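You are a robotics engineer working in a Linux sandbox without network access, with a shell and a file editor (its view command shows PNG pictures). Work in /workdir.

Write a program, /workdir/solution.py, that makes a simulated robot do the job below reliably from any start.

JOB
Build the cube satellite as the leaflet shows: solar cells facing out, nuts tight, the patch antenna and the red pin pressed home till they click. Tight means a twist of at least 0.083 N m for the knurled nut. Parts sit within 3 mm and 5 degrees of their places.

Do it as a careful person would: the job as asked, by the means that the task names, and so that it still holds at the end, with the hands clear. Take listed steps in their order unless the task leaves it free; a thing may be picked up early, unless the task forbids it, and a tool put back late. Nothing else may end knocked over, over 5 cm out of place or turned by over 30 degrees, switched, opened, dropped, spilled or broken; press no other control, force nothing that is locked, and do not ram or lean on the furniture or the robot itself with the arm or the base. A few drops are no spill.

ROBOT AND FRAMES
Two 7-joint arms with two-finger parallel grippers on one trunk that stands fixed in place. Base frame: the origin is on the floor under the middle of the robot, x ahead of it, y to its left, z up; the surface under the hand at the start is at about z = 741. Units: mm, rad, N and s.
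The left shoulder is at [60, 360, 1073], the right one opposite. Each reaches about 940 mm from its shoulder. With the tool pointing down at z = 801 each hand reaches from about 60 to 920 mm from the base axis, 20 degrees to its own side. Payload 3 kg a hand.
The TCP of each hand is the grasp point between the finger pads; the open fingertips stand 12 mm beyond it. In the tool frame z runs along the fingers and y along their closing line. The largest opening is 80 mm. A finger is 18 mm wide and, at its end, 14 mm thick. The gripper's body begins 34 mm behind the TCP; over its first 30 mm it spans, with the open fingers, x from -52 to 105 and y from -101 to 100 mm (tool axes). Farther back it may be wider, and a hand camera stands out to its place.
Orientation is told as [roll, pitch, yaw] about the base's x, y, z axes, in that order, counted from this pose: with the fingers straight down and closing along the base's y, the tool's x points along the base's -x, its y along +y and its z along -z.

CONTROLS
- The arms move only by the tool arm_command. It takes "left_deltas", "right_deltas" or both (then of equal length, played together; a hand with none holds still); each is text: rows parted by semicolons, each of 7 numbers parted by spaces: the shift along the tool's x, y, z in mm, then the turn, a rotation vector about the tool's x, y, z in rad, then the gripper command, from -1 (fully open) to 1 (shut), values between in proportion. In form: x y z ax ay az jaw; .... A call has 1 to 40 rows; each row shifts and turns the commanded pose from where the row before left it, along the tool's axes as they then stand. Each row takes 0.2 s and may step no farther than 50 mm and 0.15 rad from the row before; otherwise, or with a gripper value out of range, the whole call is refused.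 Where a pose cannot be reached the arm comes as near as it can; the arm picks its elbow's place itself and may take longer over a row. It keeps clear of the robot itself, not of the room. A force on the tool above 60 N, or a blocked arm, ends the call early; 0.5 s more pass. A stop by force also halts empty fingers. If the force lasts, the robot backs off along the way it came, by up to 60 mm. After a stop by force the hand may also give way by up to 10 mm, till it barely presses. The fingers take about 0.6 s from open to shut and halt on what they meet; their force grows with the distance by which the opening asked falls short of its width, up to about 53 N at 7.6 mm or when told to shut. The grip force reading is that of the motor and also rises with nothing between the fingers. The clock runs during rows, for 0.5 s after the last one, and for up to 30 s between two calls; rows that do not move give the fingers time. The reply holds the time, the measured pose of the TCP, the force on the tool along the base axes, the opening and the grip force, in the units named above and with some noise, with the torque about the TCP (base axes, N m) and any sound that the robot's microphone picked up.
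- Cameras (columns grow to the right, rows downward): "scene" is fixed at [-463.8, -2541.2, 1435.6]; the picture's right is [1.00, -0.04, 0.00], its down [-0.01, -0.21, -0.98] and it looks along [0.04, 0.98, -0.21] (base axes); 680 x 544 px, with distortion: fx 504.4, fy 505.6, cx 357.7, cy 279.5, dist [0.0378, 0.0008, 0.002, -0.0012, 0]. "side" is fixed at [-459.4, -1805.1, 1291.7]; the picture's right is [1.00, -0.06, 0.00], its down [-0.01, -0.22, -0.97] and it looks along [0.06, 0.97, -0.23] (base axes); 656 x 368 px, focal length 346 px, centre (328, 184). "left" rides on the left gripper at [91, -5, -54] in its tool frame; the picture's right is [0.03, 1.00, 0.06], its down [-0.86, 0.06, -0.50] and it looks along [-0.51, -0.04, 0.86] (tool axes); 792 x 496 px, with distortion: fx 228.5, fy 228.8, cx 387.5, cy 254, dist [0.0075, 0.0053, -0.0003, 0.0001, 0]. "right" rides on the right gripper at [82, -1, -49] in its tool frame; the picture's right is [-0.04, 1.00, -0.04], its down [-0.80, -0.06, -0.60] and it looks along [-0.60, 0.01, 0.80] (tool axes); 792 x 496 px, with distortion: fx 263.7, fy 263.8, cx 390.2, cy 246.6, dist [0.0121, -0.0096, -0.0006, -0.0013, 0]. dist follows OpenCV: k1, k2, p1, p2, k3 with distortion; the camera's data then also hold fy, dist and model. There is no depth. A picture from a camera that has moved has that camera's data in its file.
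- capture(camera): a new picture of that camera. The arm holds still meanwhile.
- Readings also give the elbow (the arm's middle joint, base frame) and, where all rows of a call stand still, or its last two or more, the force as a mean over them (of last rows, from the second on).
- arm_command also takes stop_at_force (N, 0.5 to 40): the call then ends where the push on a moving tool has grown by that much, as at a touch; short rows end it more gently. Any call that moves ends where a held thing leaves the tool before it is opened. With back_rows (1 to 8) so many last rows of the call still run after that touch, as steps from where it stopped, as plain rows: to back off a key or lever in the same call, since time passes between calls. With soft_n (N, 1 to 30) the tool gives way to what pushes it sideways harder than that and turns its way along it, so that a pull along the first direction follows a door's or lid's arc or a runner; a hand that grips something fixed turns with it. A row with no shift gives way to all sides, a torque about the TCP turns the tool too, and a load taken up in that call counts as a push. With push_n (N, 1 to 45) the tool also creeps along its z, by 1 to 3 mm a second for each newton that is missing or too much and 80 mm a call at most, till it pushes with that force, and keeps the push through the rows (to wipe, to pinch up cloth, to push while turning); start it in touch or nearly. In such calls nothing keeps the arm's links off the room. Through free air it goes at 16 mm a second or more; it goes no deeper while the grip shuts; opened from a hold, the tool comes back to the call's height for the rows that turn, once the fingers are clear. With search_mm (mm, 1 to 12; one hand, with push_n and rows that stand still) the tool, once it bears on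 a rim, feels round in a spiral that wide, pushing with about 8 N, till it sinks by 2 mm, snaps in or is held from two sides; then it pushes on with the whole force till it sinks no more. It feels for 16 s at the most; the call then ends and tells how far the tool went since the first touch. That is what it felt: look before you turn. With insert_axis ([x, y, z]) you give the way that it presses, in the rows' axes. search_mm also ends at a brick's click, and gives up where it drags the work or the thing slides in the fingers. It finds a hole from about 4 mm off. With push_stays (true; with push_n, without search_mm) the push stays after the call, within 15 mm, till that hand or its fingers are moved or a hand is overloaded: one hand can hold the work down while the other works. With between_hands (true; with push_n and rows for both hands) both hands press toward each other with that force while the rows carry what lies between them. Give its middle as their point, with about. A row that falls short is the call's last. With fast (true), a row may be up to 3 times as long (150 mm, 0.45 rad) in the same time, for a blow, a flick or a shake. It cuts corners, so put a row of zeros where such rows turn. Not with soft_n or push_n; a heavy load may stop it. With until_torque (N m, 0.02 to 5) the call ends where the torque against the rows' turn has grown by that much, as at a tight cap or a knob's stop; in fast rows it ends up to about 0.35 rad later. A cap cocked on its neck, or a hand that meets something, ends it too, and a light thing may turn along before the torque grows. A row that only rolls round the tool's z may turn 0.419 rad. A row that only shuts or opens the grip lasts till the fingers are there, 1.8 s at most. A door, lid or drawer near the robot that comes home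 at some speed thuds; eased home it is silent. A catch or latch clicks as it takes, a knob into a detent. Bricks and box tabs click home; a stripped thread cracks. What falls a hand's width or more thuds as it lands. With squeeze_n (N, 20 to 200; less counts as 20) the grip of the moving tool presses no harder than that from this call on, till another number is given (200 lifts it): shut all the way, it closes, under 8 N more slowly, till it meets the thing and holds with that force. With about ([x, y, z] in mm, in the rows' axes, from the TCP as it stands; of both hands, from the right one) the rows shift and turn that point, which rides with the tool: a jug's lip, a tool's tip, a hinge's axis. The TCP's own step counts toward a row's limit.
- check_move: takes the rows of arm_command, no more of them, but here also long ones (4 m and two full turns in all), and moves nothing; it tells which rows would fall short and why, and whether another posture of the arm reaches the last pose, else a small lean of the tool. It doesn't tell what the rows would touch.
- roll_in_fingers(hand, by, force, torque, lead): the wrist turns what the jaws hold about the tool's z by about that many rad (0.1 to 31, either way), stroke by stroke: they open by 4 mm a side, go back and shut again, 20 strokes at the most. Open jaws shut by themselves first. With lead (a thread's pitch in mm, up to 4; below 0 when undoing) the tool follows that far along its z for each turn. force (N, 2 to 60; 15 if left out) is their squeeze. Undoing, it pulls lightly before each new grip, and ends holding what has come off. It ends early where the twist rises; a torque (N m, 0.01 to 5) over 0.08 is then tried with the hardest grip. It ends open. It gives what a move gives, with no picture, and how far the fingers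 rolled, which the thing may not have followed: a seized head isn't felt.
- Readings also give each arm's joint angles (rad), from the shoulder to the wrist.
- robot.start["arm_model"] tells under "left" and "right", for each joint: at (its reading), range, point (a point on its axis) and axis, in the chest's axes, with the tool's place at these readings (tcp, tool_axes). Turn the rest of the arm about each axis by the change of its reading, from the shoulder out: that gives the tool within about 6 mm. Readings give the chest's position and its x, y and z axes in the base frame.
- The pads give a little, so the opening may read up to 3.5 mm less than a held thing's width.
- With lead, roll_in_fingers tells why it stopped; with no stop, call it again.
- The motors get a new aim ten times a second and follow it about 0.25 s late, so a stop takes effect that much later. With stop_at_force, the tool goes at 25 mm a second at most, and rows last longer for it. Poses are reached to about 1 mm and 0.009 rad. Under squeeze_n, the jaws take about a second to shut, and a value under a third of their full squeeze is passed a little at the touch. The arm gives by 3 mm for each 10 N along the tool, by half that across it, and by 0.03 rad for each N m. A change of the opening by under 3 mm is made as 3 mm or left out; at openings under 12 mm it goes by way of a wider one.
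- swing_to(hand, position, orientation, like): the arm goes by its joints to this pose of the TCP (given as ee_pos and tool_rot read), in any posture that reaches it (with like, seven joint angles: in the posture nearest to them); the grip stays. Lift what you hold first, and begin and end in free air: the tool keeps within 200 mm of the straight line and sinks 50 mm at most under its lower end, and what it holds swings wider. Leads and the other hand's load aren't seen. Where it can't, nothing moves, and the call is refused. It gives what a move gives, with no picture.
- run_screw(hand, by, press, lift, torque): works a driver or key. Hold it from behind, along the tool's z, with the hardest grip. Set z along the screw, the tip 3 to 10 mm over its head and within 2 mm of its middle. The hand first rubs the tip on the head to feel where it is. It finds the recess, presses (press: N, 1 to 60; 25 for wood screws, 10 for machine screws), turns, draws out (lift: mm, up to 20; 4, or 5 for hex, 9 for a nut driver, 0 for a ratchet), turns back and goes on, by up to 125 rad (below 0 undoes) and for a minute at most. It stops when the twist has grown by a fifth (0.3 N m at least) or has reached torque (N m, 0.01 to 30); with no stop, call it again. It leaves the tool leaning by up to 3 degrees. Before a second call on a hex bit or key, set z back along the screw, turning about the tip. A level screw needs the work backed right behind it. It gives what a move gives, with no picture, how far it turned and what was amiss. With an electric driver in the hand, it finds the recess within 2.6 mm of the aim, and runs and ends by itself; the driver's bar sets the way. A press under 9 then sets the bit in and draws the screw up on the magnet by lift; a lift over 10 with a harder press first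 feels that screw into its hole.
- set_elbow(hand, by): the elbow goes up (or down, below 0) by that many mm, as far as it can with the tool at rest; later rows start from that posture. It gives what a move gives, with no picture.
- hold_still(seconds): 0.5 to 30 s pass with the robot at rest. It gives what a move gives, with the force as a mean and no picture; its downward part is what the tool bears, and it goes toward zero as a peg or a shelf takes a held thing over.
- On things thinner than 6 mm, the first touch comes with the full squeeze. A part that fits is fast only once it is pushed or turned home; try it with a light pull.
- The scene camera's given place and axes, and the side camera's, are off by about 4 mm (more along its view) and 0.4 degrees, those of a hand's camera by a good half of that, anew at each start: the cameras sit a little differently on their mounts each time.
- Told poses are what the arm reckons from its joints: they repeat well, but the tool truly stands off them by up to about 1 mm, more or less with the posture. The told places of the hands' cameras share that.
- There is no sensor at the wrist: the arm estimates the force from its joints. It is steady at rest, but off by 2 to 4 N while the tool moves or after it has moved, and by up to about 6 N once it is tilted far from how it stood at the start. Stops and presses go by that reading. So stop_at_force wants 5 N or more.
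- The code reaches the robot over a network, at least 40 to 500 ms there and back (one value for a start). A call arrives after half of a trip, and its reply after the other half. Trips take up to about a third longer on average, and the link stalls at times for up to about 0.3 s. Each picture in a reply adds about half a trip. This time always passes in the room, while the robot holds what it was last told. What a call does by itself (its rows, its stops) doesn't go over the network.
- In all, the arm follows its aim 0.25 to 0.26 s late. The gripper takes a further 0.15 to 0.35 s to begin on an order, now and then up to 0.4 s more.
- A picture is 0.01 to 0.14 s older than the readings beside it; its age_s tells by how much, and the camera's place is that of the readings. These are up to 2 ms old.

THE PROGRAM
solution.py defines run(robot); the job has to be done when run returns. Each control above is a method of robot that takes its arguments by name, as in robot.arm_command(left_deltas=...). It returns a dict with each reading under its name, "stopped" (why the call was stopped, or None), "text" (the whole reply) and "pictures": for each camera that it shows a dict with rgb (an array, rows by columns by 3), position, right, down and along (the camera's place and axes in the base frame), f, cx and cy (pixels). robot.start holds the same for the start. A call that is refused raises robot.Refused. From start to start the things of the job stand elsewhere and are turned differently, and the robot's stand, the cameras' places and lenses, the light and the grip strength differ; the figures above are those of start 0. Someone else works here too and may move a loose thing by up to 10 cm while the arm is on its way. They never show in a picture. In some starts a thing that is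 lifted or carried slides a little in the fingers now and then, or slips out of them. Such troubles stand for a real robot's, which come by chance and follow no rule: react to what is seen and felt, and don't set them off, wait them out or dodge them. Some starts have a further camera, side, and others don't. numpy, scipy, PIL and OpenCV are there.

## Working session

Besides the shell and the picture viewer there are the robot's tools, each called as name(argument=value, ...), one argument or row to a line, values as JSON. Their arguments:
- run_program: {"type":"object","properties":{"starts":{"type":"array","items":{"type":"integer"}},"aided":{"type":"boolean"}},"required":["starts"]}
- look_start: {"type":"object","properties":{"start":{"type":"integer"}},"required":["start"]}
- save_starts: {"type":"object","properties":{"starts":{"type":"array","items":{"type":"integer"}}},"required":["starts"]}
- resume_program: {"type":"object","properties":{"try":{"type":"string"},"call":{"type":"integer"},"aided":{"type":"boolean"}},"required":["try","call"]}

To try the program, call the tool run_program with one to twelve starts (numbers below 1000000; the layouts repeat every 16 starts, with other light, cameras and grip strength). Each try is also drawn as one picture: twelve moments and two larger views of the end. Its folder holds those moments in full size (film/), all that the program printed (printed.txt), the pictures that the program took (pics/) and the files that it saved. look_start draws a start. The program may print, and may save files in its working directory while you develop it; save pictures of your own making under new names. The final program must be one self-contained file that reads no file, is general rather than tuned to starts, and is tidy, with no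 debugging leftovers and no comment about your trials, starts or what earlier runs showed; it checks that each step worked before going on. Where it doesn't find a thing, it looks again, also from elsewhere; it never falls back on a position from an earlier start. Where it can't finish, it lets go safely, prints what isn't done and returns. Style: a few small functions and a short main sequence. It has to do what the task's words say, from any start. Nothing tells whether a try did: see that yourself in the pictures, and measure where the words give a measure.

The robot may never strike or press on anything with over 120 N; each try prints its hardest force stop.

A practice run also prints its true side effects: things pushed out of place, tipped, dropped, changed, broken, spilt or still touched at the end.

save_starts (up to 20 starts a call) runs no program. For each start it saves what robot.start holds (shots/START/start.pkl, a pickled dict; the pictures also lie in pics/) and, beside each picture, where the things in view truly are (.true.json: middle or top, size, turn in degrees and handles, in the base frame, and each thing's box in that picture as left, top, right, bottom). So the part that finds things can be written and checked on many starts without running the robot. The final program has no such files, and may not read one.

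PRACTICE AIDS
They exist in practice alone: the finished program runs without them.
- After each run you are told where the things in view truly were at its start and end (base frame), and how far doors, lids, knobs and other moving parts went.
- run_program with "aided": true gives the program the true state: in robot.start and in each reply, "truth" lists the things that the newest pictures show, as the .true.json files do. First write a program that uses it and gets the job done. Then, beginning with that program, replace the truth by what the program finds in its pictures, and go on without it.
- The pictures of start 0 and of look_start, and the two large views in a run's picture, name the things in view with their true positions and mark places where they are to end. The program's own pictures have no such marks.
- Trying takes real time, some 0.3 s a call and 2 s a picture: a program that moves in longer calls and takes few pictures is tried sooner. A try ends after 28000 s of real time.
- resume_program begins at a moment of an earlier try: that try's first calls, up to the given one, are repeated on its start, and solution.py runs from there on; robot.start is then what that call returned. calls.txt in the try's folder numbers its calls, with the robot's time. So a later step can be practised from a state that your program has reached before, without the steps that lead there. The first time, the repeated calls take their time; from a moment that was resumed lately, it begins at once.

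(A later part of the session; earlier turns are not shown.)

```bash
cd /workdir && cat src/g_bench.py src/h_plan.py
```

```text
# ---------------------------------------------------------------- what is known of the table and the things on it

SEEN, SLACK = 0.4, 4.0
LOOSE_KINDS = (RACK, DECK, RADIO, BATTERY, COMPUTER, PATCH, NUT, SPACER, PIN)


@dataclass
class Bench:
    """used: the parts that are built in, in the frame's nominal axes. bare, mat, ground: maps on the grid."""
    table: float = 755.0
    frame: Thing = None
    loose: list = field(default_factory=list)
    used: list = field(default_factory=list)
    bare: np.ndarray = None
    mat: np.ndarray = None
    ground: np.ndarray = 0.0
    rack_home: np.ndarray = None
    slack: float = 0.0

    @property
    def scale(self):
        return self.frame.scale

    @property
    def rack(self):
        return self.all_of(RACK)[0]

    def draft(self):
        """A copy to plan with, which allows for the frame and the rack ending a little off their planned places."""
        return replace(self, frame=replace(self.frame), loose=[*map(replace, self.loose)], used=[*self.used], slack=SLACK)

    def things(self, *without):
        return [thing for thing in (self.frame, *self.loose) if thing not in without]

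    def all_of(self, kind):
        return [thing for thing in self.loose if thing.kind is kind]

    def built_in(self, kind):
        return sum(part.kind is kind for part in self.used)

    def single_out_panel(self):
        """Makes the foremost panel in the rack a thing of its own."""
        slot, self.rack.shape = SLOTS[self.built_in(PANEL)], rack_shape(self.built_in(PANEL) + 1)
        self.loose.append(Thing(PANEL.shape, self.rack.T @ shift(*self.scale * slot[:3, 3]), self.scale, PANEL))

    def build_in(self, part, seat):
        self.loose.remove(part)
        self.used.append(replace(part, T=seat))
        self.frame.shape = Shape().join(self.frame.shape).join(part.shape, seat, edges=part.kind not in (PANEL, NUT, PIN))

    def find_frame(self, views):
        """Finds the empty frame, whose size and foot give the kit's scale and the table's height."""
        poses = [found for z in range(729, 754, 6) for found in likely_poses(FRAME, views, z, 0.96, 2)]
        tries = []
        for _, T in sorted(poses, key=lambda one: -one[0])[:4]:
            near = best_views(views, T[:3, 3])
            for scale in (0.92, 0.96, 1.0):
                tries.append(fit(Thing(frame_shape(), T, scale, FRAME), near, (5, 5, 5, 1e-4, 1e-4, 0.1, 0.02)))
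        best = best_of(tries)
        near = best_views(views, best.T[:3, 3])
        tries = [fit(replace(best, T=best.T @ turn), near, (5, 5, 5, 1e-4, 1e-4, 0.1, 0.02)) for turn in QUARTERS]
        self.frame = best_of(tries)
        self.table = self.frame.T[2, 3]
        return self.frame.support > SEEN

    def find_frame_again(self, views):
        poses = [T @ turn for _, T in likely_poses(FRAME, views, self.table, self.scale, 4) for turn in QUARTERS]
        best = best_of(fit(replace(self.frame, T=T), best_views(views, T[:3, 3])) for T in [self.frame.T, *poses])
        if best.support > SEEN:
            self.frame.T = best.T

    def find_loose(self, views, kept=()):
        former, self.loose = self.loose, [*kept]
        self.bare, self.mat = bare_mat(views, self.table)
        for kind in LOOSE_KINDS:
            self.find(kind, views, [thing.T for thing in former if thing.kind is kind])

    def map_trays(self):
        """Wide things that hide the mat are trays with a floor and a rim if parts lie on them, else rise like the leaflet."""
        standing = footprint([thing for thing in self.things() if thing.T[2, 3] < self.table + 2], 4)
        inside = distance_to(self.bare | standing | ~self.mat)
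        wide, _ = ndimage.label((distance_to(inside > 68) < 100) & (inside > 0))
        trays = np.isin(wide, [wide[cells(thing.T[:3, 3])] for thing in self.loose])
        self.ground = (wide > 0) * np.where(trays, np.where(inside < 9, 11, 4), 5 + 1.5 * inside)

    def place_of(self, seat):
        """A pose that is given in the frame's nominal axes, in the base's."""
        return self.frame.T @ pose(self.scale * seat[:3, 3], turn_of(seat))

    def seat_at(self, place):
        seat = inv(self.frame.T) @ place
        return pose(seat[:3, 3] / self.scale, turn_of(seat))

    def room_under(self, points, things, aimed_at=None):
        """By how much the points could sink before one of them touches something."""
        room = (points[:, 2] - self.table - self.ground[cells(points)]).min()
        for thing in things:
            low, high = thing.shape.boxes[:, 0], thing.shape.boxes[:, 1]
            near = points[points[:, 2] < thing.T[2, 3] + high[:, 2].max() + room]
            margin = 1.5 + self.slack * (thing.kind in (FRAME, RACK) and thing is not aimed_at)
            near = near[norm(near[:, :2] - thing.T[:2, 3]) < thing.shape.radius + 2 * margin]
            if len(near):
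                local = thing.local(near)[:, None]
                over = ((local[..., :2] > low[:, :2] - margin) & (local[..., :2] < high[:, :2] + margin)).all(2)
                room = np.min(thing.scale * (local[..., 2] - high[:, 2])[over], initial=room)
        return room

    def floor_under(self, thing):
        around = footprint([thing], 10) & ~footprint([thing], 3)
        return self.table + 4 * (self.bare[around].mean() < 0.3)

    def find(self, kind, views, former):
        """Adds the things of the kind that the views show and that are not known yet."""
        missing = kind.count - len(self.all_of(kind)) - self.built_in(kind)
        if missing <= 0:
            return
        allowed = self.mat & (GRID[..., 0] < 1000) & (self.ground < 12) & ~footprint(self.things(), 2)
        poses = likely_poses(kind, views, self.table + 2, self.scale, 2 * missing + 2, allowed)
        shape, tries = rack_shape(self.built_in(PANEL)) if kind is RACK else kind.shape, []
        for score, T in poses + [(1.25 * best, T) for best, _ in poses[:1] for T in former]:
            T = shift(z=self.floor_under(Thing(shape, T, self.scale)) - T[2, 3]) @ T
            near = best_views(views, T[:3, 3])
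            for k in range(kind.turns[0] // kind.turns[1]):
                thing = Thing(shape, T @ spin(2 * np.pi * k / kind.turns[0]), self.scale, kind)
                tries.append((score, fit(thing, near, reaches=FAR[1:], others=self.things())))
        for _, thing in sorted(tries, key=lambda one: -one[0] * one[1].support):
            taken = footprint(self.things(), 2)[cells(thing.T[:3, 3])]
            if missing and not taken and thing.support > SEEN and colour_share(thing, views) > 0.4:
                self.loose.append(thing)
                missing -= 1


# ---------------------------------------------------------------- the leaflet's steps, and how to take the parts

@dataclass(eq=False)
class Step:
    """seats: equally good end poses in the frame's axes. entry: how far above them the part first meets its guide."""
    kind: Kind
    seats: list
    entry: float


def threaded(kind, z, x=0.0, y=0.0):
    turns = min(kind.turns[1], 12)
    return Step(kind, [shift(x, y, z) @ spin(2 * np.pi * k / turns) for k in range(turns)], ROD_TIP - z)


def storey(board, z):
    return [threaded(board, z), threaded(SPACER, z + 1.6, -33, 0), threaded(SPACER, z + 1.6, 33, 4)]


STACK = [*storey(BATTERY, 22), *storey(COMPUTER, 51.6), threaded(RADIO, 81.2)]
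WALLS = 4 * [Step(PANEL, [turn @ shift(0, -47.1, 16.1) for turn in QUARTERS], RAIL_TOP - 16.1)]
TOP = [threaded(DECK, 83.6), *(threaded(NUT, 114, x, y) for x, y in RODS),
       Step(PIN, [shift(0, -36, 124.5) @ spin(2 * yaw) @ spin(np.pi / 2, Y) @ shift(z=-7) for yaw in ROUND], 17),
       Step(PATCH, [shift(z=126.3) @ turn for turn in QUARTERS], 5.4)]
STEPS = STACK + WALLS + TOP
GAP = 4.0


@dataclass
class Grip:
    """tool: the tool's pose in the part's axes. goal: the part's pose at the end."""
    arm: Arm
    part: Thing
    tool: np.ndarray
    width: float
    goal: np.ndarray
    cost: float

    @property
    def opening(self):
        return min(max(self.width + 2 * GAP, 12.5), 80)

    def skin(self, T):
        return self.arm.skin(T @ self.tool, self.opening)


@lru_cache
def holds(kind, scale):
    """The tool's poses in the axes of such a part, with the widths there and how awkward they are."""
    found = []
    for (x, y, tips, yaw, width), half, lean in product(kind.grips, (0, np.pi), np.radians(range(-45, 46, 9))):
        place = scale * np.array([x, y, tips]) + (12 * np.cos(lean) + 9 * abs(np.sin(lean))) * Z
        found.append((shift(*place) @ spin(yaw + half) @ spin(lean, Y) @ DOWN, scale * width,
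                      10 * abs(lean) + np.hypot(x, y) / 10 + (tips - kind.grips[0][2]) / 4))
    return [np.array(column) for column in zip(*found)]


def grips(arms, part, goals, slack):
    """The ways within reach to take the part and bring it to one of the goals, the easiest first."""
    tools, widths, awkward = holds(part.kind, part.scale)
    found = []
    for arm, goal in product(arms, goals):
        starts, ends = part.T @ tools, goal @ tools
        cost = (awkward + arm.strain(starts, slack) + arm.strain(ends, slack) + 10 * (1 + ends[:, 2, 2])
                + arm.wrist(starts)[0] / 1000)
        found += [Grip(arm, part, tools[i], widths[i], goal, cost[i])
                  for i in np.flatnonzero(np.isfinite(cost) & (ends[:, 2, 2] < -0.69))]
    return sorted(found, key=lambda grip: grip.cost)


def roomy_grips(bench, arms, part, goals, lift=0.0):
    """The grips with room for the hand, both at the part and that far above the goal."""
    others = bench.things(part)
    for grip in grips(arms, part, goals, bench.slack):
        if (bench.room_under(grip.skin(part.T), [part, *others], part) > 0.5
                and bench.room_under(grip.skin(grip.goal), others, bench.frame if lift else None) > -lift):
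            yield grip


def grip_for(bench, arms, step, parts=None):
    """The easiest grip by which the step can be done, or None."""
    goals = [bench.place_of(seat) for seat in step.seats if all(norm((seat - part.T)[:3, 3]) > 1 for part in bench.used)]
    lift = bench.scale * max(step.entry - 15, step.entry / 2)
    choices = [next(roomy_grips(bench, arms, part, goals, lift), None) for part in parts or bench.all_of(step.kind)]
    return min(filter(None, choices), key=lambda grip: grip.cost, default=None)


# ---------------------------------------------------------------- bringing things within reach

@contextmanager
def imagined(thing, T):
    thing.T, real = T, thing.T
    try:
        yield
    finally:
        thing.T = real


def soles(thing, poses):
    """For each of the poses, points that cover the thing's underside."""
    corners = thing.scale * thing.shape.corners
    sole = lattice(*np.linspace(corners.min(0), corners.max(0), 15).T[:2], [0])
    return sole @ poses[:, :3, :3].transpose(0, 2, 1) + poses[:, None, :3, 3]


def effort(thing, poses):
    return norm(soles(thing, poses) - soles(thing, thing.T[None])).mean(1)


def shoulder_distances(arms, poses):
    return np.array([norm(poses[:, :2, 3] - arm.shoulder[:2]) for arm in arms])


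def poses_on_mat(bench, thing, turns, pitch):
    """Poses of the thing all over the mat, turned from its own by these angles."""
    places = GRID[::pitch, ::pitch][bench.mat[::pitch, ::pitch]] + bench.table * Z
    poses = np.tile([spin(yaw_of(thing.T) + turn) for turn in np.radians(turns)], (len(places), 1, 1, 1))
    poses[..., :3, 3] = places[:, None]
    return poses.reshape(-1, 4, 4)


def free_poses(bench, arms, thing, blocked=False):
    """Poses within reach to put the thing down in, the roomy and near ones first."""
    poses = poses_on_mat(bench, thing, range(-180, 180, 45) if thing is not bench.frame else (-30, 0, 30), 25)
    poses = poses[shoulder_distances(arms, poses).min(0) < 840]
    free = distance_to(footprint(bench.things(thing), 0) | (bench.ground > 0) | ~bench.mat | blocked)
    room = free[cells(soles(thing, poses))].min(1)
    cost = effort(thing, poses) + 4 * np.maximum(90 - room, 0) + 3 * np.maximum(shoulder_distances(arms, poses).min(0) - 740, 0)
    return poses[room > 10][cost[room > 10].argsort()][:500]


def clearance(bench, grip):
    """How much room there is under the hand and the part on the level way to the goal."""
    way = between(grip.part.T, grip.goal, 13)
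    if not all(np.isfinite(grip.arm.strain(T @ grip.tool)) for T in way):
        return -np.inf
    points = [*soles(grip.part, way), *map(grip.skin, way)]
    return bench.room_under(np.vstack(points), bench.things(grip.part))


def drag_to(bench, arms, goal):
    """The grip by which the rack can be slid to the goal, or None."""
    return next((grip for grip in roomy_grips(bench, arms, bench.rack, [goal]) if clearance(bench, grip) > -1), None)


def can_take(bench, arms, thing):
    return any(roomy_grips(bench, arms, thing, [thing.T]))


def carry_to(bench, arms, thing, poses, useful=lambda: True):
    """The grip that brings the thing to the first of the poses in which it is useful."""
    for T in poses if can_take(bench, arms, thing) else []:
        with imagined(thing, T):
            if not useful() or (footprint([thing], 3) & footprint(bench.things(thing), 0)).any():
                continue
        for grip in roomy_grips(bench, arms, thing, [T]):
            if np.isfinite(clearance(bench, grip)):
                return grip
    raise Trouble(f"there is no way to bring the {thing.kind.name} to a better place")


def regrip(bench, arms, step):
    """The grip that lays a part for the step where it can be taken as the step needs."""
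    if step.kind is PANEL or not bench.all_of(step.kind):
        raise Trouble(f"there is no {step.kind.name} to be taken")
    part = bench.all_of(step.kind)[0]
    return carry_to(bench, arms, part, free_poses(bench, arms, part), lambda: grip_for(bench, arms, step, [part]))


def lane_to(rack, goal):
    return footprint([replace(rack, T=T) for T in between(rack.T, goal, 13)], 0)


def rack_goals(bench, arms):
    """Poses to which the rack can be slid so that its panels are in reach."""
    rack, goals = bench.rack, []
    free = distance_to((bench.ground > 0) | ~bench.mat) + 10 * footprint([rack], 2)
    poses = np.concatenate([[rack.T], poses_on_mat(bench, rack, range(-72, 73, 12), 7)])
    for slot in SLOTS[bench.built_in(PANEL):]:
        far = shoulder_distances(arms, poses @ shift(*rack.scale * slot[:3, 3])).min(0)
        poses = poses[far < np.where(effort(rack, poses) > 0, 778, 788)]
    for T in poses[effort(rack, poses).argsort()]:
        way = between(rack.T, T, 13)
        if free[cells(soles(rack, way))].min() > 6 and all(effort(replace(rack, T=T), old[None]) > 25 for old in goals):
            goals.append(T)
            if len(goals) == 60:
                break
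    return goals


def arrangements(bench, arms):
    """Stands for the frame that both arms reach, each with a goal for the rack; the likely best first."""
    frame, rack = bench.frame, bench.rack
    stands = np.concatenate([[frame.T], poses_on_mat(bench, frame, range(-45, 45, 15), 5)])
    stands = stands[shoulder_distances(arms, stands).max(0) < 780]
    under, moved = cells(soles(frame, stands)), effort(frame, stands)
    parts = distance_to(footprint(bench.things(frame, rack), 0))
    base = (np.maximum(shoulder_distances(arms, stands).max(0) - 725, 0) ** 2 / 100 + 0.01 * moved + 6 * (moved > 0)
            + 0.05 * np.maximum(90 - parts[under].min(1), 0))
    plans = []
    for T in rack_goals(bench, arms):
        lane = lane_to(rack, T)
        room = distance_to(lane | (bench.ground > 0) | ~bench.mat)[under].min(1)
        cost = base + 150 / (room + 0.1) + 0.03 * effort(rack, T[None]) + 8 * (np.minimum(parts[under].min(1), parts[lane].min()) < 10)
        for _ in range(4):
            stand = stands[cost.argmin()]
            repeats = sum(norm((stand - plan[1])[:3, 3]) < 30 for plan in plans)
            plans.append((cost.min() + repeats, stand, T))
            cost[norm((stands - stand)[:, :3, 3]) < 45] = np.inf
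    return sorted(plans, key=lambda plan: plan[0])


def rearranging(bench, arms, stand, goal):
    """Yields the grips, one after the other, that bring the frame to the stand and the rack to its goal."""
    frame, rack, wary = bench.frame, bench.rack, replace(bench, slack=SLACK)
    lane = lane_to(rack, goal)
    needed = lane | footprint([replace(frame, T=stand)], 0)

    def handy(frame_at=stand, rack_at=goal):
        early = any(step.kind is part.kind for step in STACK)
        with imagined(frame, frame_at), imagined(rack, rack_at if early else rack.T):
            return can_take(wary, arms, part)

    def frame_aside(useful):
        return carry_to(bench, arms, frame, [stand, *free_poses(bench, arms, frame, lane)], useful)

    for part in bench.things(frame, rack):
        if (footprint([part], 10) & needed).any() or (not handy() and handy(np.eye(4), rack.T)):
            if not handy(frame.T, rack.T):
                yield frame_aside(lambda: can_take(wary, arms, part))
            yield carry_to(bench, arms, part, free_poses(bench, arms, part, needed), handy)
    for tolerance in 1, 5, 8:
        if effort(rack, goal[None]) > tolerance:
            if (footprint([frame], 3) & lane).any() or not drag_to(bench, arms, goal):
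                yield frame_aside(lambda: drag_to(wary, arms, goal))
            yield drag_to(bench, arms, goal)
    if effort(frame, stand[None]) > 6:
        yield carry_to(bench, arms, frame, [stand])


def tidying(bench, arms):
    """Yields the grips that bring the rack back to where it stood."""
    if effort(bench.rack, bench.rack_home[None]) > 15:
        yield from rearranging(bench, arms, bench.frame.T, bench.rack_home)


def rehearse(bench, arms, stand, goal):
    """How hard the rest of the job would be with this arrangement."""
    bench, cost = bench.draft(), 0.0
    try:
        for grip in rearranging(bench, arms, stand, goal):
            grip.part.T, cost = grip.goal, cost + 3
        for step in STEPS[len(bench.used):]:
            if step.kind is PANEL:
                bench.single_out_panel()
            for grip in tidying(bench, arms) if step.kind is DECK else []:
                grip.part.T, cost = grip.goal, cost + 20 * (grip.part is not bench.rack)
            if not grip_for(bench, arms, step):
                grip = regrip(bench, arms, step)
                grip.part.T, cost = grip.goal, cost + 3 + grip.cost
            grip = grip_for(bench, arms, step)
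            bench.build_in(grip.part, bench.seat_at(grip.goal))
            cost += grip.cost
    except Trouble:
        return 1e4 - 100 * len(bench.used)
    return cost


def best_arrangement(bench, arms):
    best, least = None, np.inf
    for cost, *plan in arrangements(bench, arms)[:30]:
        if cost + 3 * (len(STEPS) - len(bench.used)) < least:
            cost += rehearse(bench, arms, *plan)
            best, least = (plan, cost) if cost < least else (best, least)
    if not best:
        raise Trouble("there is no room for the frame and the rack within reach")
    return best
```

```bash
cd /workdir && cat src/i_job.py; cat x/m9.py; cat mk.py ed.py sm.sh tr.sh sec.sh
```

```text
# ---------------------------------------------------------------- the job

STROKE, TIGHT = 1.4, 0.13


class Builder:
    def __init__(self, robot):
        self.robot, self.bench, self.grip, self.seat = robot, Bench(), None, None
        self.arms = [Arm(robot, side) for side in ("left", "right")]

    def park(self, arm):
        home = shift(420, 480 * arm.sign, 1080) @ DOWN
        if norm((arm.aim - home)[:3, 3]) > 5:
            arm.move(arm.within_reach(shift(z=max(1000 - arm.aim[2, 3], 0)) @ arm.aim), home)

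    def travel(self, arm, goal):
        """Up, over everything on the table and down to the goal, with the other arm out of the way."""
        self.park(self.arms[arm is self.arms[0]])
        points = np.vstack([hand_skin(80)] + ([arm.load.at(arm.load.shape.corners)] if arm.load else []))
        hang = max(-(points @ T[2, :3]).min() for T in (arm.aim, goal))
        height = self.bench.table + 160 + hang
        tops = [arm.within_reach(shift(z=height - T[2, 3]) @ T) for T in (arm.aim, goal) if T[2, 3] < height]
        arm.move(*tops, goal)
        if norm((arm.T - goal)[:3, 3]) > 8:
            arm.settle(goal)

    def overview(self, arm, aside=0.0):
        views = []
        for y, distance in (350, 340), (70, 360):
            self.travel(arm, arm.within_reach(arm.facing(np.array([725, y * arm.sign + aside, 741]), distance, lean=0.33)))
            views.append(arm.look())
        return views

    def circle(self, arm):
        """Views of the frame from several sides."""
        views, middle = [], self.bench.frame.at(60 * Z)
        ahead = np.arctan2(*(middle - arm.shoulder)[1::-1])
        for yaw, lean, distance in (0, 0.45, 240), (-1.2, 0, 230), (0, 0, 230), (1.2, 0, 230), (0, -0.35, 290):
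            T = arm.facing(middle, distance, ahead + yaw, lean)
            self.travel(arm, arm.within_reach(shift(z=max(self.bench.table + 180 - T[2, 3], 0)) @ T))
            views.append(arm.look())
        return views

    def survey(self):
        """Finds the frame, corrects the cameras' places on it, and finds all the rest."""
        bench, views, rounds = self.bench, [], []
        for arm in self.arms:
            views += [arm.view_of(self.robot.start), *self.overview(arm)]
        if not bench.find_frame(views[:3]) and not bench.find_frame(views[3:]):
            raise Trouble("the frame is not to be seen")
        for arm in self.arms[::-1]:
            around = self.circle(arm)
            rounds.append((around, fit(bench.frame, around, (5, 5, 8, 1e-4, 1e-4, 0.05, 0.02), FAR + 3 * NEAR,
                                       lens_spread=(2.5, 0.005))))
        bench.table, scale = np.mean([(frame.T[2, 3], frame.scale) for _, frame in rounds], 0)
        for around, frame in rounds:
            frame.T[2, 3], frame.scale = bench.table, scale
            bench.frame = fit(frame, around, (2, 2, 1e-3, 1e-4, 1e-4, 0.02, 1e-5), 2 * NEAR, lens_spread=(2.5, 0.005))
        bench.find_loose(views)
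        bench.map_trays()
        bench.rack_home = bench.rack.T

    def look_around(self, aside):
        """Finds everything anew that is not in a hand."""
        bench = self.bench
        views = [view for arm in self.arms for view in self.overview(arm, aside)]
        bench.find_frame_again(views)
        bench.find_loose(views, [self.grip.part for arm in self.arms if arm.load])

    def persist(self, action, *arguments):
        """Tries the action a few times, with a look around from somewhere else after each trouble."""
        for aside in 40, -60, 100:
            try:
                return action(*arguments)
            except Trouble as trouble:
                print("Looking again, as", trouble)
            self.look_around(aside)
        return action(*arguments)

    def follow(self, thing, view):
        """Updates the thing's pose from a new view."""
        others, spread = self.bench.things(thing), STANDING if thing.kind is FRAME else FLAT
        best = best_of(fit(thing, [view], spread, rounds, others) for rounds in (NEAR, FAR))
        if thing.kind in (FRAME, RACK) and best.support < 0.55:
            turned = [replace(thing, T=thing.T @ spin(turn)) for turn in np.radians(range(-20, 21, 5))]
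            best = best_of([best, *(fit(one, [view], FLAT, WIDE, others) for one in turned)])
        if best.support < SEEN:
            raise Trouble(f"the {thing.kind.name} is not where it was expected")
        thing.T = best.T

    def take(self, grip):
        arm, part = grip.arm, grip.part
        arm.opening = min(grip.width + 30, 80)
        self.travel(arm, shift(z=45) @ part.T @ grip.tool)
        if part.kind is not PANEL:
            self.follow(part, arm.look())
        arm.opening = grip.opening
        arm.settle(shift(z=25) @ part.T @ grip.tool)
        if arm.touch(-25 * Z, 10) > 1.5:
            raise Trouble(f"the fingers met something at the {part.kind.name}")
        held = inv(arm.T) @ part.T
        held[1, 3] -= (held @ grip.tool)[1, 3]
        least = max(min(width for *_, width in part.kind.grips) * part.scale - 4, 0.2)
        if not least < arm.grip(0, squeeze_n=200) < grip.width + 2:
            self.let_go(grip)
            raise Trouble(f"the {part.kind.name} is not in the fingers")
        self.grip, arm.load, arm.clicked = grip, replace(part, T=held), False

    def let_go(self, grip):
        arm = grip.arm
        arm.load = None
        arm.grip(grip.opening)
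        arm.move(shift(z=50) @ arm.aim)
        arm.grip(80)

    def relocate(self, grip):
        """Slides the rack, or carries anything else low over the table, to the grip's goal."""
        if not grip:
            raise Trouble("the rack cannot be slid as planned")
        arm, part = grip.arm, grip.part
        self.take(grip)
        lift = 0 if part.kind is RACK else 12 + part.shape.radius / 3 - max(clearance(self.bench, grip), -140)
        with suppress(Trouble):
            arm.move(*(shift(z=lift) @ T @ inv(arm.load.T) for T in between(part.T, grip.goal, 13)), stride=20)
        if arm.load and lift:
            arm.touch((grip.goal - arm.aim @ arm.load.T)[2, 3] * Z, 12)
        part.T = grip.goal
        self.let_go(grip)
        self.follow(part, arm.look())

    def arrange(self):
        """Brings the frame and the panels within reach."""
        for grip in rearranging(self.bench, self.arms, *best_arrangement(self.bench, self.arms)):
            self.relocate(grip)

    def put_rack_back(self):
        for grip in tidying(self.bench, self.arms):
            self.relocate(grip)

    def next_panel(self):
        """Looks at the foremost panel in the rack from its front, and notes how it stands and faces in its slot."""
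        bench, rack, draft = self.bench, self.bench.rack, self.bench.draft()
        draft.single_out_panel()
        if not grip_for(replace(draft, slack=1), self.arms, WALLS[0]):
            self.arrange()
        middle = rack.at(SLOTS[bench.built_in(PANEL)][:3, 3] + 80 * Z)
        arm = min(self.arms, key=lambda one: norm(one.shoulder - middle))
        self.travel(arm, arm.within_reach(arm.facing(middle, 150, yaw_of(rack.T) + ACROSS)))
        view = arm.look()
        self.follow(rack, view)
        bench.single_out_panel()
        panel = bench.loose.pop()
        face = view.sample(view.pixels(panel.at(lattice((-20, 0, 20), [0], (60, 70, 80))))[None])[0]
        facing = QUARTERS[2 * int(green(*face.T).mean() > 0.5)]
        bench.loose.append(best_of(
            fit(replace(panel, T=panel.T @ shift(x) @ spin(lean, X) @ facing), [view],
                (2, 0.5, 0.3, 0.02, 1e-4, 0.01, 1e-5), NEAR, bench.things(), panel.T[:3, :3])
            for x, lean in product((-3, -1.5, 0, 1.5, 3), (-0.025, 0, 0.025))))
        if bench.loose[-1].support < SEEN:
            raise Trouble("the solar panel is not in its slot")

    def watch(self, arm):
        """A view of the arm's load from the side, by the other hand's camera, whose place is set right on the frame."""
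        other, frame = self.arms[arm is self.arms[0]], self.bench.frame
        ahead = np.arctan2(*(frame.T[:3, 3] - other.shoulder)[1::-1])
        yaw = max(ahead - other.sign * np.array([-0.1, 0.4, 0.9]), key=lambda one: abs(spin(one)[:, 0] @ arm.T[:, 1]))
        other.move(other.facing(frame.at(140 * Z), 330, yaw, -0.65))
        view = other.look()
        self.park(other)
        view.lens = view.lens.copy()
        view.others.append(Thing(hand_shape(arm.width), arm.T))
        fit(frame, [view], np.full(7, 1e-6), lens_spread=(2, 0.004))
        return view

    def inspect(self, arm, doubtful):
        """Sees where the frame is and how the load sits in the fingers, in which it may have slid."""
        view, load = arm.look(), arm.load
        tool, axes = view.tool, view.tool[:3, :3]

        def best_slid(views):
            return best_of(fit(replace(load, T=shift(z=-sunk) @ tool @ spin(tilt, Y) @ load.T), views,
                               (1, 0.7, 3, 0.02, 0.04, 0.02, 1e-5), FAR[1:], axes=axes)
                           for sunk, tilt in product((0, 3, 6, 9), (-0.07, 0, 0.07)))

        def firm(views):
            return fit(replace(load, T=tool @ load.T), views, (1, 1, 0.3, 0.005, 0.005, 0.02, 1e-5), FAR[1:], axes=axes)

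        seen = firm([view])
        view.others.append(seen)
        self.follow(self.bench.frame, view)
        view.others.pop()
        if doubtful or seen.support < 0.55 or best_slid([view]).support > seen.support + 0.08:
            views = [view, self.watch(arm)]
            seen, slid = firm(views), best_slid(views)
            seen = slid if slid.support > seen.support + 0.04 else seen
        load.T = inv(tool) @ seen.T

    def lead_in(self, step):
        """Brings the load onto its rods or into its slot, as far as the hand has room; returns the way that is left."""
        grip, arm, bench, entry = self.grip, self.grip.arm, self.bench, self.bench.scale * step.entry

        def tool_at(lift):
            return shift(z=lift) @ bench.place_of(self.seat) @ inv(arm.load.T)

        self.travel(arm, tool_at(entry + 20))
        for attempt, (x, y) in enumerate([(0, 0), (0, 0), (1, 0), (-1, 0), (0, 1), (0, -1)]):
            self.inspect(arm, step.kind is PANEL or attempt == 1)
            arm.settle(tool_at(entry + 8) @ shift(x, y))
            lowest = max(3 - bench.room_under(arm.skin(tool_at(0), grip.opening), bench.things(grip.part)), -1)
            left = lowest + arm.touch((lowest - entry - 8) * Z, 12)
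            if left < entry - 4:
                return left
            arm.move(tool_at(entry + 20))
        raise Trouble(f"the {step.kind.name} does not go in")

    def upright(self, arm, point, yaws=2 * ROUND):
        """The tool with its fingertips at a point of the frame, in the yaw that leaves the last joint most play."""
        poses = [shift(z=12) @ self.bench.place_of(pose(point, yaw * Z)) @ DOWN for yaw in yaws]
        return min(poses, key=lambda T: abs(arm.wrist(T)[1]))

    def screw_on(self, arm):
        """Turns the nut in strokes short enough to keep the fingers off the deck's disc: briskly first, then by feel."""
        self.follow(self.bench.frame, arm.look())
        outward = np.arctan2(*self.seat[1::-1, 3])
        start = self.upright(arm, self.seat[:3, 3] + 9.5 * Z, [outward, outward + np.pi]) @ spin(-STROKE / 2)
        arm.opening = 21
        arm.settle(shift(z=18) @ start)
        for _ in range(4):
            arm.settle(start)
            arm.send(4 * [0, *4 * [spin(STROKE / 4)], 21, *4 * [spin(-STROKE / 4)]], squeeze_n=20)
        felt = []
        while felt[-2:] != [True, True]:
            if len(felt) == 30:
                raise Trouble("the nut does not get tight")
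            arm.settle(start)
            felt.append(arm.roll(1.15, TIGHT))
        arm.settle(start)
        arm.send([0, shift(z=6), REST, *5 * [spin(0.05)], REST, shift(z=-6), REST, 21], squeeze_n=200)
        arm.track(start @ spin(0.25))
        arm.move(shift(z=30) @ arm.aim)

    def press(self, arm, kind, forces=()):
        """Presses on the part with shut fingers, with these forces till it clicks; returns how high it stood."""
        top = apply(self.seat, kind.shape.corners)[:, 2].max()
        T = self.upright(arm, [*self.seat[:2, 3], top], [ACROSS, -ACROSS])
        T = shift(z=max(6 - self.bench.room_under(arm.skin(T, 0), [self.bench.frame]), 0)) @ T
        arm.opening = 0
        self.travel(arm, shift(z=60) @ T)
        arm.settle(shift(z=60) @ T)
        left = arm.touch(-63 * Z, 8) - 3
        for force in forces:
            if not arm.clicked:
                arm.send(8 * [REST], push_n=force)
        arm.settle(shift(z=60) @ T)
        arm.grip(80)
        return left

    def looks_seated(self, arm, part):
        view, place = arm.look(), self.bench.place_of(self.seat)
        seen = fit(replace(part, T=place), [view], (1, 1, 3, 0.01, 0.01, 0.02, 1e-5), others=[self.bench.frame])
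        return seen.support > SEEN and (seen.T - place)[2, 3] < 4

    def fetch(self, step):
        """Takes a part for the step, and notes the seat that it is to have."""
        bench = self.bench
        if step.kind is PANEL:
            self.next_panel()
        if not grip_for(bench, self.arms, step):
            self.relocate(regrip(bench, self.arms, step))
        grip = grip_for(bench, self.arms, step)
        if not grip:
            raise Trouble(f"there is no way to take the {step.kind.name}")
        self.seat = bench.seat_at(grip.goal)
        self.take(grip)

    def put_in(self, step):
        if not any(arm.load for arm in self.arms):
            self.fetch(step)
        left = self.lead_in(step)
        self.let_go(self.grip)
        return left

    def mount(self, step):
        left = self.persist(self.put_in, step)
        arm, part = self.grip.arm, self.grip.part
        if step.kind is NUT:
            self.screw_on(arm)
        elif step.kind in (PIN, PATCH):
            if not arm.clicked:
                self.press(arm, step.kind, (15, 30, 45))
            if not arm.clicked:
                raise Trouble(f"the {step.kind.name} did not click")
        elif left > 3 and not (step in STACK and self.looks_seated(arm, part)):
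            if self.press(arm, step.kind) > 3:
                raise Trouble(f"the {step.kind.name} is stuck on its way down")
        self.bench.build_in(part, self.seat)
FAST=True
if FAST: Builder.screw_on=lambda b,arm: None
_print=print
def print(*a): say('PRINT',*a)
def main(b):
    B=b.bench
    if not STATE:
        b.survey(); say('table',B.table,'size',B.scale*130,[a.lens[:3,3] for a in b.arms],[(t.kind.name[:4],int(100*t.support)) for t in B.loose]); keep(b,'survey')
    if not B.used: b.persist(b.arrange); keep(b,'arranged')
    for i,step in list(enumerate(STEPS))[len(B.used):]:
        if step.kind is DECK: b.persist(b.put_rack_back); keep(b,'rack')
        b.mount(step); truth(step.kind.name[-3:],'frame'); keep(b,'step%d'%i)
    for a in b.arms: b.park(a)
    print('done'); _print('done')
import glob,sys,pickle,base64,zlib
# usage: mk.py [x/main.py [rundir label]...]   (no args: clean final program)
s=''.join(open(f).read() for f in sorted(glob.glob('/workdir/src/*.py')))
if len(sys.argv)>1:
    st=[]
    for run,label in zip(sys.argv[2::2],sys.argv[3::2]):
        for call,z in pickle.load(open(glob.glob(f'/workdir/runs/{run}*/states.pkl')[0],'rb')).items():
            if pickle.loads(zlib.decompress(z))['label']==label: st.append((call,base64.b64encode(z).decode())); print(run,label,'call',call)
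    s+='\n\nSTATE=%r\n'%(st,)+open('/workdir/x/log.py').read()+open(sys.argv[1]).read()
open('/workdir/solution.py','w').write(s)
def sub(f,a,b,n=1):
    f=f if '/' in f else [x for x in __import__('glob').glob('/workdir/src/'+f+'*')][0]
    s=open(f).read(); assert s.count(a)>=1,(f,a); assert n!=1 or s.count(a)==1,('multi',f,a); open(f,'w').write(s.replace(a,b))
def cut(f,a,b,new=''):
    f=f if '/' in f else [x for x in __import__('glob').glob('/workdir/src/'+f+'*')][0]
    s=open(f).read(); i=s.index(a); j=s.index(b,i+1) if b else len(s); open(f,'w').write(s[:i]+new+s[j:])
#!/bin/bash
# sm.sh runprefix : one-line summary per try
for d in runs/$1*; do echo "$(basename $d): $(grep -E "^PRINT|STATE|Trouble|Error|Refused" $d/log.txt | grep -v "raise " | awk '/STATE/{s=$3; t=$NF; next} {sub(/PRINT (Looking again, as )?/,""); sub(/<run_path>./,""); printf "[%s] %s; ", s, $0} END{print "real",t}' | cut -c1-420)"; done
#!/bin/bash
# tr.sh run before [maxcount] : context before each trouble
grep -m ${3:-3} -B $2 "^PRINT" runs/$1*/log.txt | grep -v "^#[0-9]* view" | sed -e "s/ arm_//; s/{'stop_at_force': \([0-9]*\)}/sf\1/; s/ Tz [-0-9.]*//; s/stopped in row/row/" | tr -s ' ' | cut -c1-${4:-190}
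#!/bin/bash
# sec.sh run from to : log between call numbers
sed -n "/^#$2 /,/^#$3 /p" runs/$1*/log.txt | sed -e "s/ arm_//; s/{'stop_at_force': \([0-9]*\)}/sf\1/; s/ Tz [-0-9.]*//; s/stopped in row/row/" | tr -s ' ' | awk '/fit/{n++; if(n>3) next} !/fit/{n=0} {print}' | cut -c1-${4:-190}
```

```bash
cd /workdir && cp -r src src_ctx6; cat x/log.py; cat dev.py; cat ov.py; ./sm.sh 029
```

```text
# ---- development wrapper: logs calls, views and fits; saves/restores state for resume
import pickle,base64,zlib,traceback,sys,time as _time
np.set_printoptions(suppress=True,precision=2,linewidth=200)
KINDS={k.name:k for k in(FRAME,PANEL,*LOOSE_KINDS)}
LOG={'views':[],'fits':[]}; _out=[]; NCALL=[0]; TRUTH=[[]]
def say(*a): _out.append(' '.join(str(x) for x in a))
class Spy:
    def __init__(s,r): s.r=r; s.start=r.start; s.Refused=r.Refused
    def __getattr__(s,name):
        def call(**kw):
            r=getattr(s.r,name)(**kw); NCALL[0]+=1; s.last=r
            if r.get('truth'): TRUTH[0]=r['truth']
            if name!='capture':
                side=kw.get('hand') or('left' if 'left_deltas' in kw else 'right'); o={k:v for k,v in kw.items() if 'deltas' not in k and k!='hand'}
                extra=[l for l in r['text'].split('\n') if l and not l.startswith(('left_','right_','time_s','chest','truth','left joints allow','right joints allow'))]
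                say('#%d'%NCALL[0],side[0],name[:4],o or '',np.array(r[side+'_ee_pos']),'F',np.array(r[side+'_wrist_force']),'Tz',r[side+'_ft_torque'][2],'w',r[side+'_gripper_width'],r[side+'_finger_force'],' | '.join(extra)[:400].replace('the force on the tool changed by as much as was asked; the commanded pose now lies on the row\'s line, as far along as the tool got','FORCE'))
            return r
        return call
_view_of=Arm.view_of
def view_of(self,reply):
    v=_view_of(self,reply); v.id=len(LOG['views']); p=dict(reply['pictures'][self.side]); p['rgb']=cv2.imencode('.jpg',np.ascontiguousarray(p['rgb'][...,::-1]),[cv2.IMWRITE_JPEG_QUALITY,96,cv2.IMWRITE_JPEG_SAMPLING_FACTOR,cv2.IMWRITE_JPEG_SAMPLING_FACTOR_444])[1]
    LOG['views'].append(dict(pic=p,side=self.side,tool=v.tool,width=self.width,call=NCALL[0],truth=reply.get('truth'),lens=self.lens)); say('#%d'%NCALL[0],'view',v.id,self.side); return v
Arm.view_of=view_of
_fit=fit
def pack(t): return dict(kind=t.kind.name if t.kind else None,T=t.T.copy(),scale=t.scale,support=t.support,shape=None if t.kind and t.shape is t.kind.shape else(t.shape.edges,t.shape.boxes))
def unpack(d):
    k=KINDS.get(d['kind']); s=Shape()
    if d['shape'] is None: s=k.shape
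    else: s.edges,s.boxes=d['shape']
    return Thing(s,d['T'],d['scale'],k,d['support'])
def fit(thing,views,*a,**kw):
    r=_fit(thing,views,*a,**kw); f=sys._getframe(1)
    while f.f_code.co_name.startswith(('<','best_of')): f=f.f_back
    who=f.f_code.co_name
    if not who.startswith('find'):
        e=inv(thing.T)@r.T; LOG['fits'].append(dict(who=who,given=pack(thing),thing=pack(r),views=[v.id for v in views],others=[pack(t) for t in views[-1].others[1:]]))
        say('   fit',len(LOG['fits'])-1,who,r.kind.name if r.kind else '',[v.id for v in views],'sup %.2f'%r.support,'at',r.T[:3,3],'%.1f'%np.degrees(yaw_of(r.T)),'moved',e[:3,3],np.degrees(turn_of(e)))
    return r
Arm.call_number=NCALL
STATES={}
def keep(b,label):
    B=b.bench; d={k:v for k,v in B.__dict__.items() if k not in('frame','loose','used')}
    if d.get('ground') is not None: d['ground']=d['ground'].astype(np.int16)
    STATES[NCALL[0]]=zlib.compress(pickle.dumps(dict(label=label,frame=pack(B.frame),loose=[pack(t) for t in B.loose],used=[pack(t) for t in B.used],rest=d,own={k:v for k,v in b.__dict__.items() if k not in('robot','bench','arms','grip')},arms=[{k:getattr(a,k) for k in('lens','aim','mount','opening')} for a in b.arms])))
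    say('=== STATE',label,'call',NCALL[0],'t',b.arms[0].reply['time_s'],b.arms[1].reply['time_s'],'real %.0f'%(_time.time()-_T0))
def begin(robot):
    robot=Spy(robot)
    if not STATE: return Builder(robot)
    NCALL[0],s=min(((c,pickle.loads(zlib.decompress(base64.b64decode(z)))) for c,z in STATE),key=lambda x:sum(norm(a['aim'][:3,3]-robot.start[k+'_ee_pos']) for a,k in zip(x[1]['arms'],('left','right'))))
    robot.start=dict(robot.start,pictures={k:dict(rgb=np.zeros((8,8,3),np.uint8),position=Z,right=X,down=Y,along=Z,f=1,cx=0,cy=0) for k in('left','right')})
    b=Builder(robot); B=b.bench; B.frame=unpack(s['frame']); B.table=B.frame.T[2,3]; B.__dict__.update(s['rest']); B.loose=[unpack(t) for t in s['loose']]; B.used=[Thing(KINDS[k].shape,np.eye(4),1,KINDS[k]) if isinstance(k,str) else unpack(k) for k in s['used']]; b.__dict__.update(s.get('own',{}))
    for a,d in zip(b.arms,s['arms']): a.__dict__.update(d)
    return b
def truth(*names):
    for t in TRUTH[0]:
        if any(n in t['name'] for n in names): say('   true',t['name'],t['centre'],t['yaw'],t['tilt'],t['foot_top_z'])
_T0=_time.time()
def run(robot):
    try: main(begin(robot))
    except Exception: say(traceback.format_exc()[-900:]); _print(_out[-1][-200:])
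    open('log.txt','w').write('\n'.join(_out)+'\n'); pickle.dump(LOG,open('log.pkl','wb')); pickle.dump(STATES,open('states.pkl','wb'))
import glob,pickle,json,sys,os
for _f in sorted(glob.glob('/workdir/src/*.py')): exec(compile(open(_f).read(),_f,'exec'))
np.set_printoptions(suppress=True,precision=3,linewidth=200)
from vis0 import loadp,save,grid
def told_tool(r,side):
    T=shift(*r[side+'_ee_pos']); T[:3,:3]=Rotation.from_euler('xyz',r[side+'_tool_rot']).as_matrix(); return T@DOWN
def mount_of(start,side):
    return inv(told_tool(start,side))@View(start['pictures'][side],np.eye(4)).told
def mkview(f,lens,mount,opening=80):
    v=View(loadp(f),lens); v.others=[Thing(hand_shape(opening),v.told@inv(mount))]; return v
def overlay(v,things,z=3,size=None,marks=True):
    uvs=[v.outline(t,[o for o in things if o is not t]) for t in things]
    al=np.vstack([u[1] for u in uvs])
    if len(al)==0: return np.zeros((size or 100,size or 100,3),np.uint8)
    c=(al.min(0)+al.max(0))/2; h=(al.max(0)-al.min(0)).max()/2+8
    if size: z=size/(2*h)
    n=int(round(2*h*z)); M=np.array([[-z,0,(c[0]+h)*z],[0,-z,(c[1]+h)*z]])
    im=cv2.warpAffine(np.ascontiguousarray(v.rgb),M,(size or n,size or n),flags=cv2.INTER_CUBIC)
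    for _,uv,nr in uvs:
        if not len(uv) or not marks: continue
        o,w=v.edges_near(uv,nr,1.5)
        for p,a,b in zip(uv@M[:,:2].T+M[:,2],o,w):
            cv2.circle(im,(int(p[0]*8),int(p[1]*8)),8,(0,255,0) if abs(a)<.8 and b>.4 else (255,0,0),-1,cv2.LINE_AA,3)
    return im
def ortho(v,T,xs,ys,z,res,gridmm=10):
    u,w=np.meshgrid(np.arange(xs[0],xs[1],1/res),np.arange(ys[1],ys[0],-1/res))
    uv=v.pixels(apply(T,np.stack([u,w,u*0+z],-1))).astype(np.float32)
    im=cv2.remap(np.ascontiguousarray(v.rgb),uv[...,0],uv[...,1],cv2.INTER_CUBIC)
    if gridmm:
        for x in np.arange(np.ceil(xs[0]/gridmm)*gridmm,xs[1],gridmm):
            for y in np.arange(np.ceil(ys[0]/gridmm)*gridmm,ys[1],gridmm):
                cv2.drawMarker(im,(int(round((x-xs[0])*res)),int(round((ys[1]-y)*res))),(255,0,0) if x or y else (255,255,0),0,4)
    return im
def load(n):
    d=pickle.load(open(glob.glob(f'/workdir/runs/00[89]_start{n}/data.pkl')[0],'rb'))
    d['lens']={s:np.eye(4) for s in('left','right')}; d['V']={}
    for k,p in d['pics'].items():
        s=k.split('_')[0]; v=View(p,d['lens'][s]); v.tool=v.told@inv(d['mount'][s]); v.others=[Thing(hand_shape(80),v.tool)]; d['V'][k]=v
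    d['get']=lambda name:[t for t in d['truth'] if name in t['name']]
    return d
STARTS=[17,18,19,20,21,22,23,24,25,27,28,29,30,31]
def tpose(t): return shift(*t['centre'][:2],t['foot_top_z'][0])@spin(np.radians(t['yaw']))
KINDS={k.name:k for k in(FRAME,PANEL,*LOOSE_KINDS)}
def pack(t): return dict(kind=t.kind.name if t.kind else None,T=t.T.copy(),scale=t.scale,support=t.support,shape=None if t.kind and t.shape is t.kind.shape else(t.shape.edges,t.shape.boxes))
def unpack(d):
    k=KINDS.get(d['kind']); s=Shape()
    if d['shape'] is None: s=k.shape
    else: s.edges,s.boxes=d['shape']
    return Thing(s,d['T'].copy(),d['scale'],k,d['support'])
def fake_arms():
    out=[]
    for side,sg in(('left',1),('right',-1)):
        a=Arm.__new__(Arm); a.side,a.sign,a.shoulder=side,sg,np.array([60,360.*sg,1073]); out.append(a)
    return out
def cached_bench(n):
    s=pickle.load(open('/workdir/benches.pkl','rb'))[n]; B=Bench(); B.bare,B.mat=s['bare'],s['mat']; B.frame=unpack(s['frame']); B.table=B.frame.T[2,3]; B.frame.shape=frame_shape(); B.loose=[unpack(t) for t in s['loose']]; B.map_trays(); B.rack.shape=rack_shape(0); B.rack_home=B.rack.T; return B
def runlog(prefix):
    L=pickle.load(open(glob.glob(f'/workdir/runs/{prefix}*/log.pkl')[0],'rb')); cache={}
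    def view(i):
        if i not in cache:
            d=L['views'][i]; p=dict(d['pic']); p['rgb']=cv2.imdecode(p['rgb'],1)[...,::-1]; v=View(p,d['lens']); v.tool=d['tool']; v.others=[Thing(hand_shape(d['width']),v.tool)]; v.id=i; v.truth=d['truth']; v.side=d['side']; v.call=d['call']; cache[i]=v
        return cache[i]
    L['view']=view; return L
def crop(v,point,r,size=380):
    c=v.pixels(np.array([point],float))[0]; h=r*v.focal[0]/norm(v.T[:3,3]-point); z=size/2/h
    return cv2.warpAffine(np.ascontiguousarray(v.rgb),np.array([[-z,0,(c[0]+h)*z],[0,-z,(c[1]+h)*z]]),(size,size),flags=cv2.INTER_CUBIC)
def fk(side,q,n=0):
    m=pickle.load(open(f'/workdir/shots/{n}/start.pkl','rb'))['arm_model'][side]; T=shift(z=1073); out=[]
    for a,a0,p,ax in zip(q,m['at'],m['point'],m['axis']):
        out.append((apply(T,p),T[:3,:3]@ax)); T=T@shift(*p)@spin(a-a0,unit(np.array(ax)))@shift(*-np.array(p))
    return out,apply(T,m['tcp'])
def state(run,label):
    import zlib
    for call,z in pickle.load(open(glob.glob(f'/workdir/runs/{run}*/states.pkl')[0],'rb')).items():
        s=pickle.loads(zlib.decompress(z))
        if s['label']==label:
            B=Bench(); B.frame=unpack(s['frame']); B.__dict__.update(s['rest']); B.loose=[unpack(t) for t in s['loose']]; B.used=[unpack(t) for t in s['used']]; return B
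def why(B,A,st,p,n=10):
    goals=[B.place_of(seat) for seat in st.seats if all(norm((seat-q.T)[:3,3])>1 for q in B.used)]
    print(p.kind.name,p.T[:3,3].round(),round(np.degrees(yaw_of(p.T))),shoulder_distances(A,p.T[None]).T.round(),'frame',B.frame.T[:2,3].round(),shoulder_distances(A,np.array(goals[:1])).T.round())
    for g in grips(A,p,goals,0)[:n]:
        print('  ',g.arm.side,round(g.width),g.tool[:3,2].round(2),round(g.cost,1),min((round(float(B.room_under(g.skin(p.T),[t] if t else [])),1),t.kind.name[:4] if t else '') for t in B.things()+[None]),round(float(B.room_under(g.skin(g.goal),B.things(p))),1))
from dev import *
# ov.py RUN size cols items ; item = fit index (overlay) | vN (whole view) | cN (fit, no marks)
L=runlog(sys.argv[1]); n=int(sys.argv[2]); ims=[]
for a in sys.argv[4:]:
    if a[0]=='v': im=L['view'](int(a[1:])).rgb[::-1,::-1]; h,w=im.shape[:2]; ims.append(cv2.resize(im[:,(w-h)//2:(w+h)//2],(n,n))); continue
    f=L['fits'][int(a.lstrip('c'))]; v=L['view'](f['views'][-1]); v.others=v.others[:1]+[unpack(o) for o in f['others']]; ims.append(overlay(v,[unpack(f['thing'])],size=n,marks=a[0]!='c'))
save('v/t.png',grid(ims,int(sys.argv[3])))
029_start37: [survey] the frame is not where it was expected; [survey] the frame is not where it was expected; [survey] the frame is not where it was expected; [survey] Trouble: the frame is not where it was expected; real 213
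029_start38: [survey] the frame is not where it was expected; [step9] the solar panel does not go in; [rack] a thing slipped from the fingers; [step17] done; real 1989
029_start39: [arranged] a thing slipped from the fingers; [step12] the arm did not get to its goal; [step15] a thing slipped from the fingers; [step15] the frame is not where it was expected; [step15] the frame is not where it was expected; [step15] Trouble: the frame is not where it was expected; real 1317
029_start40: [survey] the red pin is not in the fingers; [survey] the red pin is not where it was expected; [arranged] a thing slipped from the fingers; [step17] done; real 1763
029_start41: [step2] the computer board is not where it was expected; [step15] the red pin does not go in; [step15] Trouble: the arm did not get to its goal; real 1175
029_start42: [survey] the frame is not where it was expected; [step3] the arm did not get to its goal; [step3] Trouble: the arm did not get to its goal; real 959
029_start43: [step13] a thing slipped from the fingers; [step14] there is no knurled nut to be taken; [step14] there is no knurled nut to be taken; [step14] the knurled nut is not where it was expected; [step14] Trouble: there is no knurled nut to be taken; real 933
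029_start44: [survey] the spacer bar is not where it was expected; [step5] the radio board is not where it was expected; [step15] Trouble: the red pin did not click; real 1318
029_start45: [survey] the red pin is not where it was expected; [step15] Trouble: the red pin did not click; real 1091
029_start46: [survey] there is no way to bring the frame to a better place; [survey] there is no way to bring the frame to a better place; [survey] there is no way to bring the frame to a better place; [survey] Trouble: there is no way to bring the frame to a better place; real 164
029_start47: [step2] the computer board is not where it was expected; [step15] the frame is not where it was expected; [step15] the frame is not where it was expected; [step15] the frame is not where it was expected; [step15] Trouble: the frame is not where it was expected; real 1309
029_start48: [step9] the arm did not get to its goal; [step9] Trouble: the arm did not get to its goal; real 1218
```

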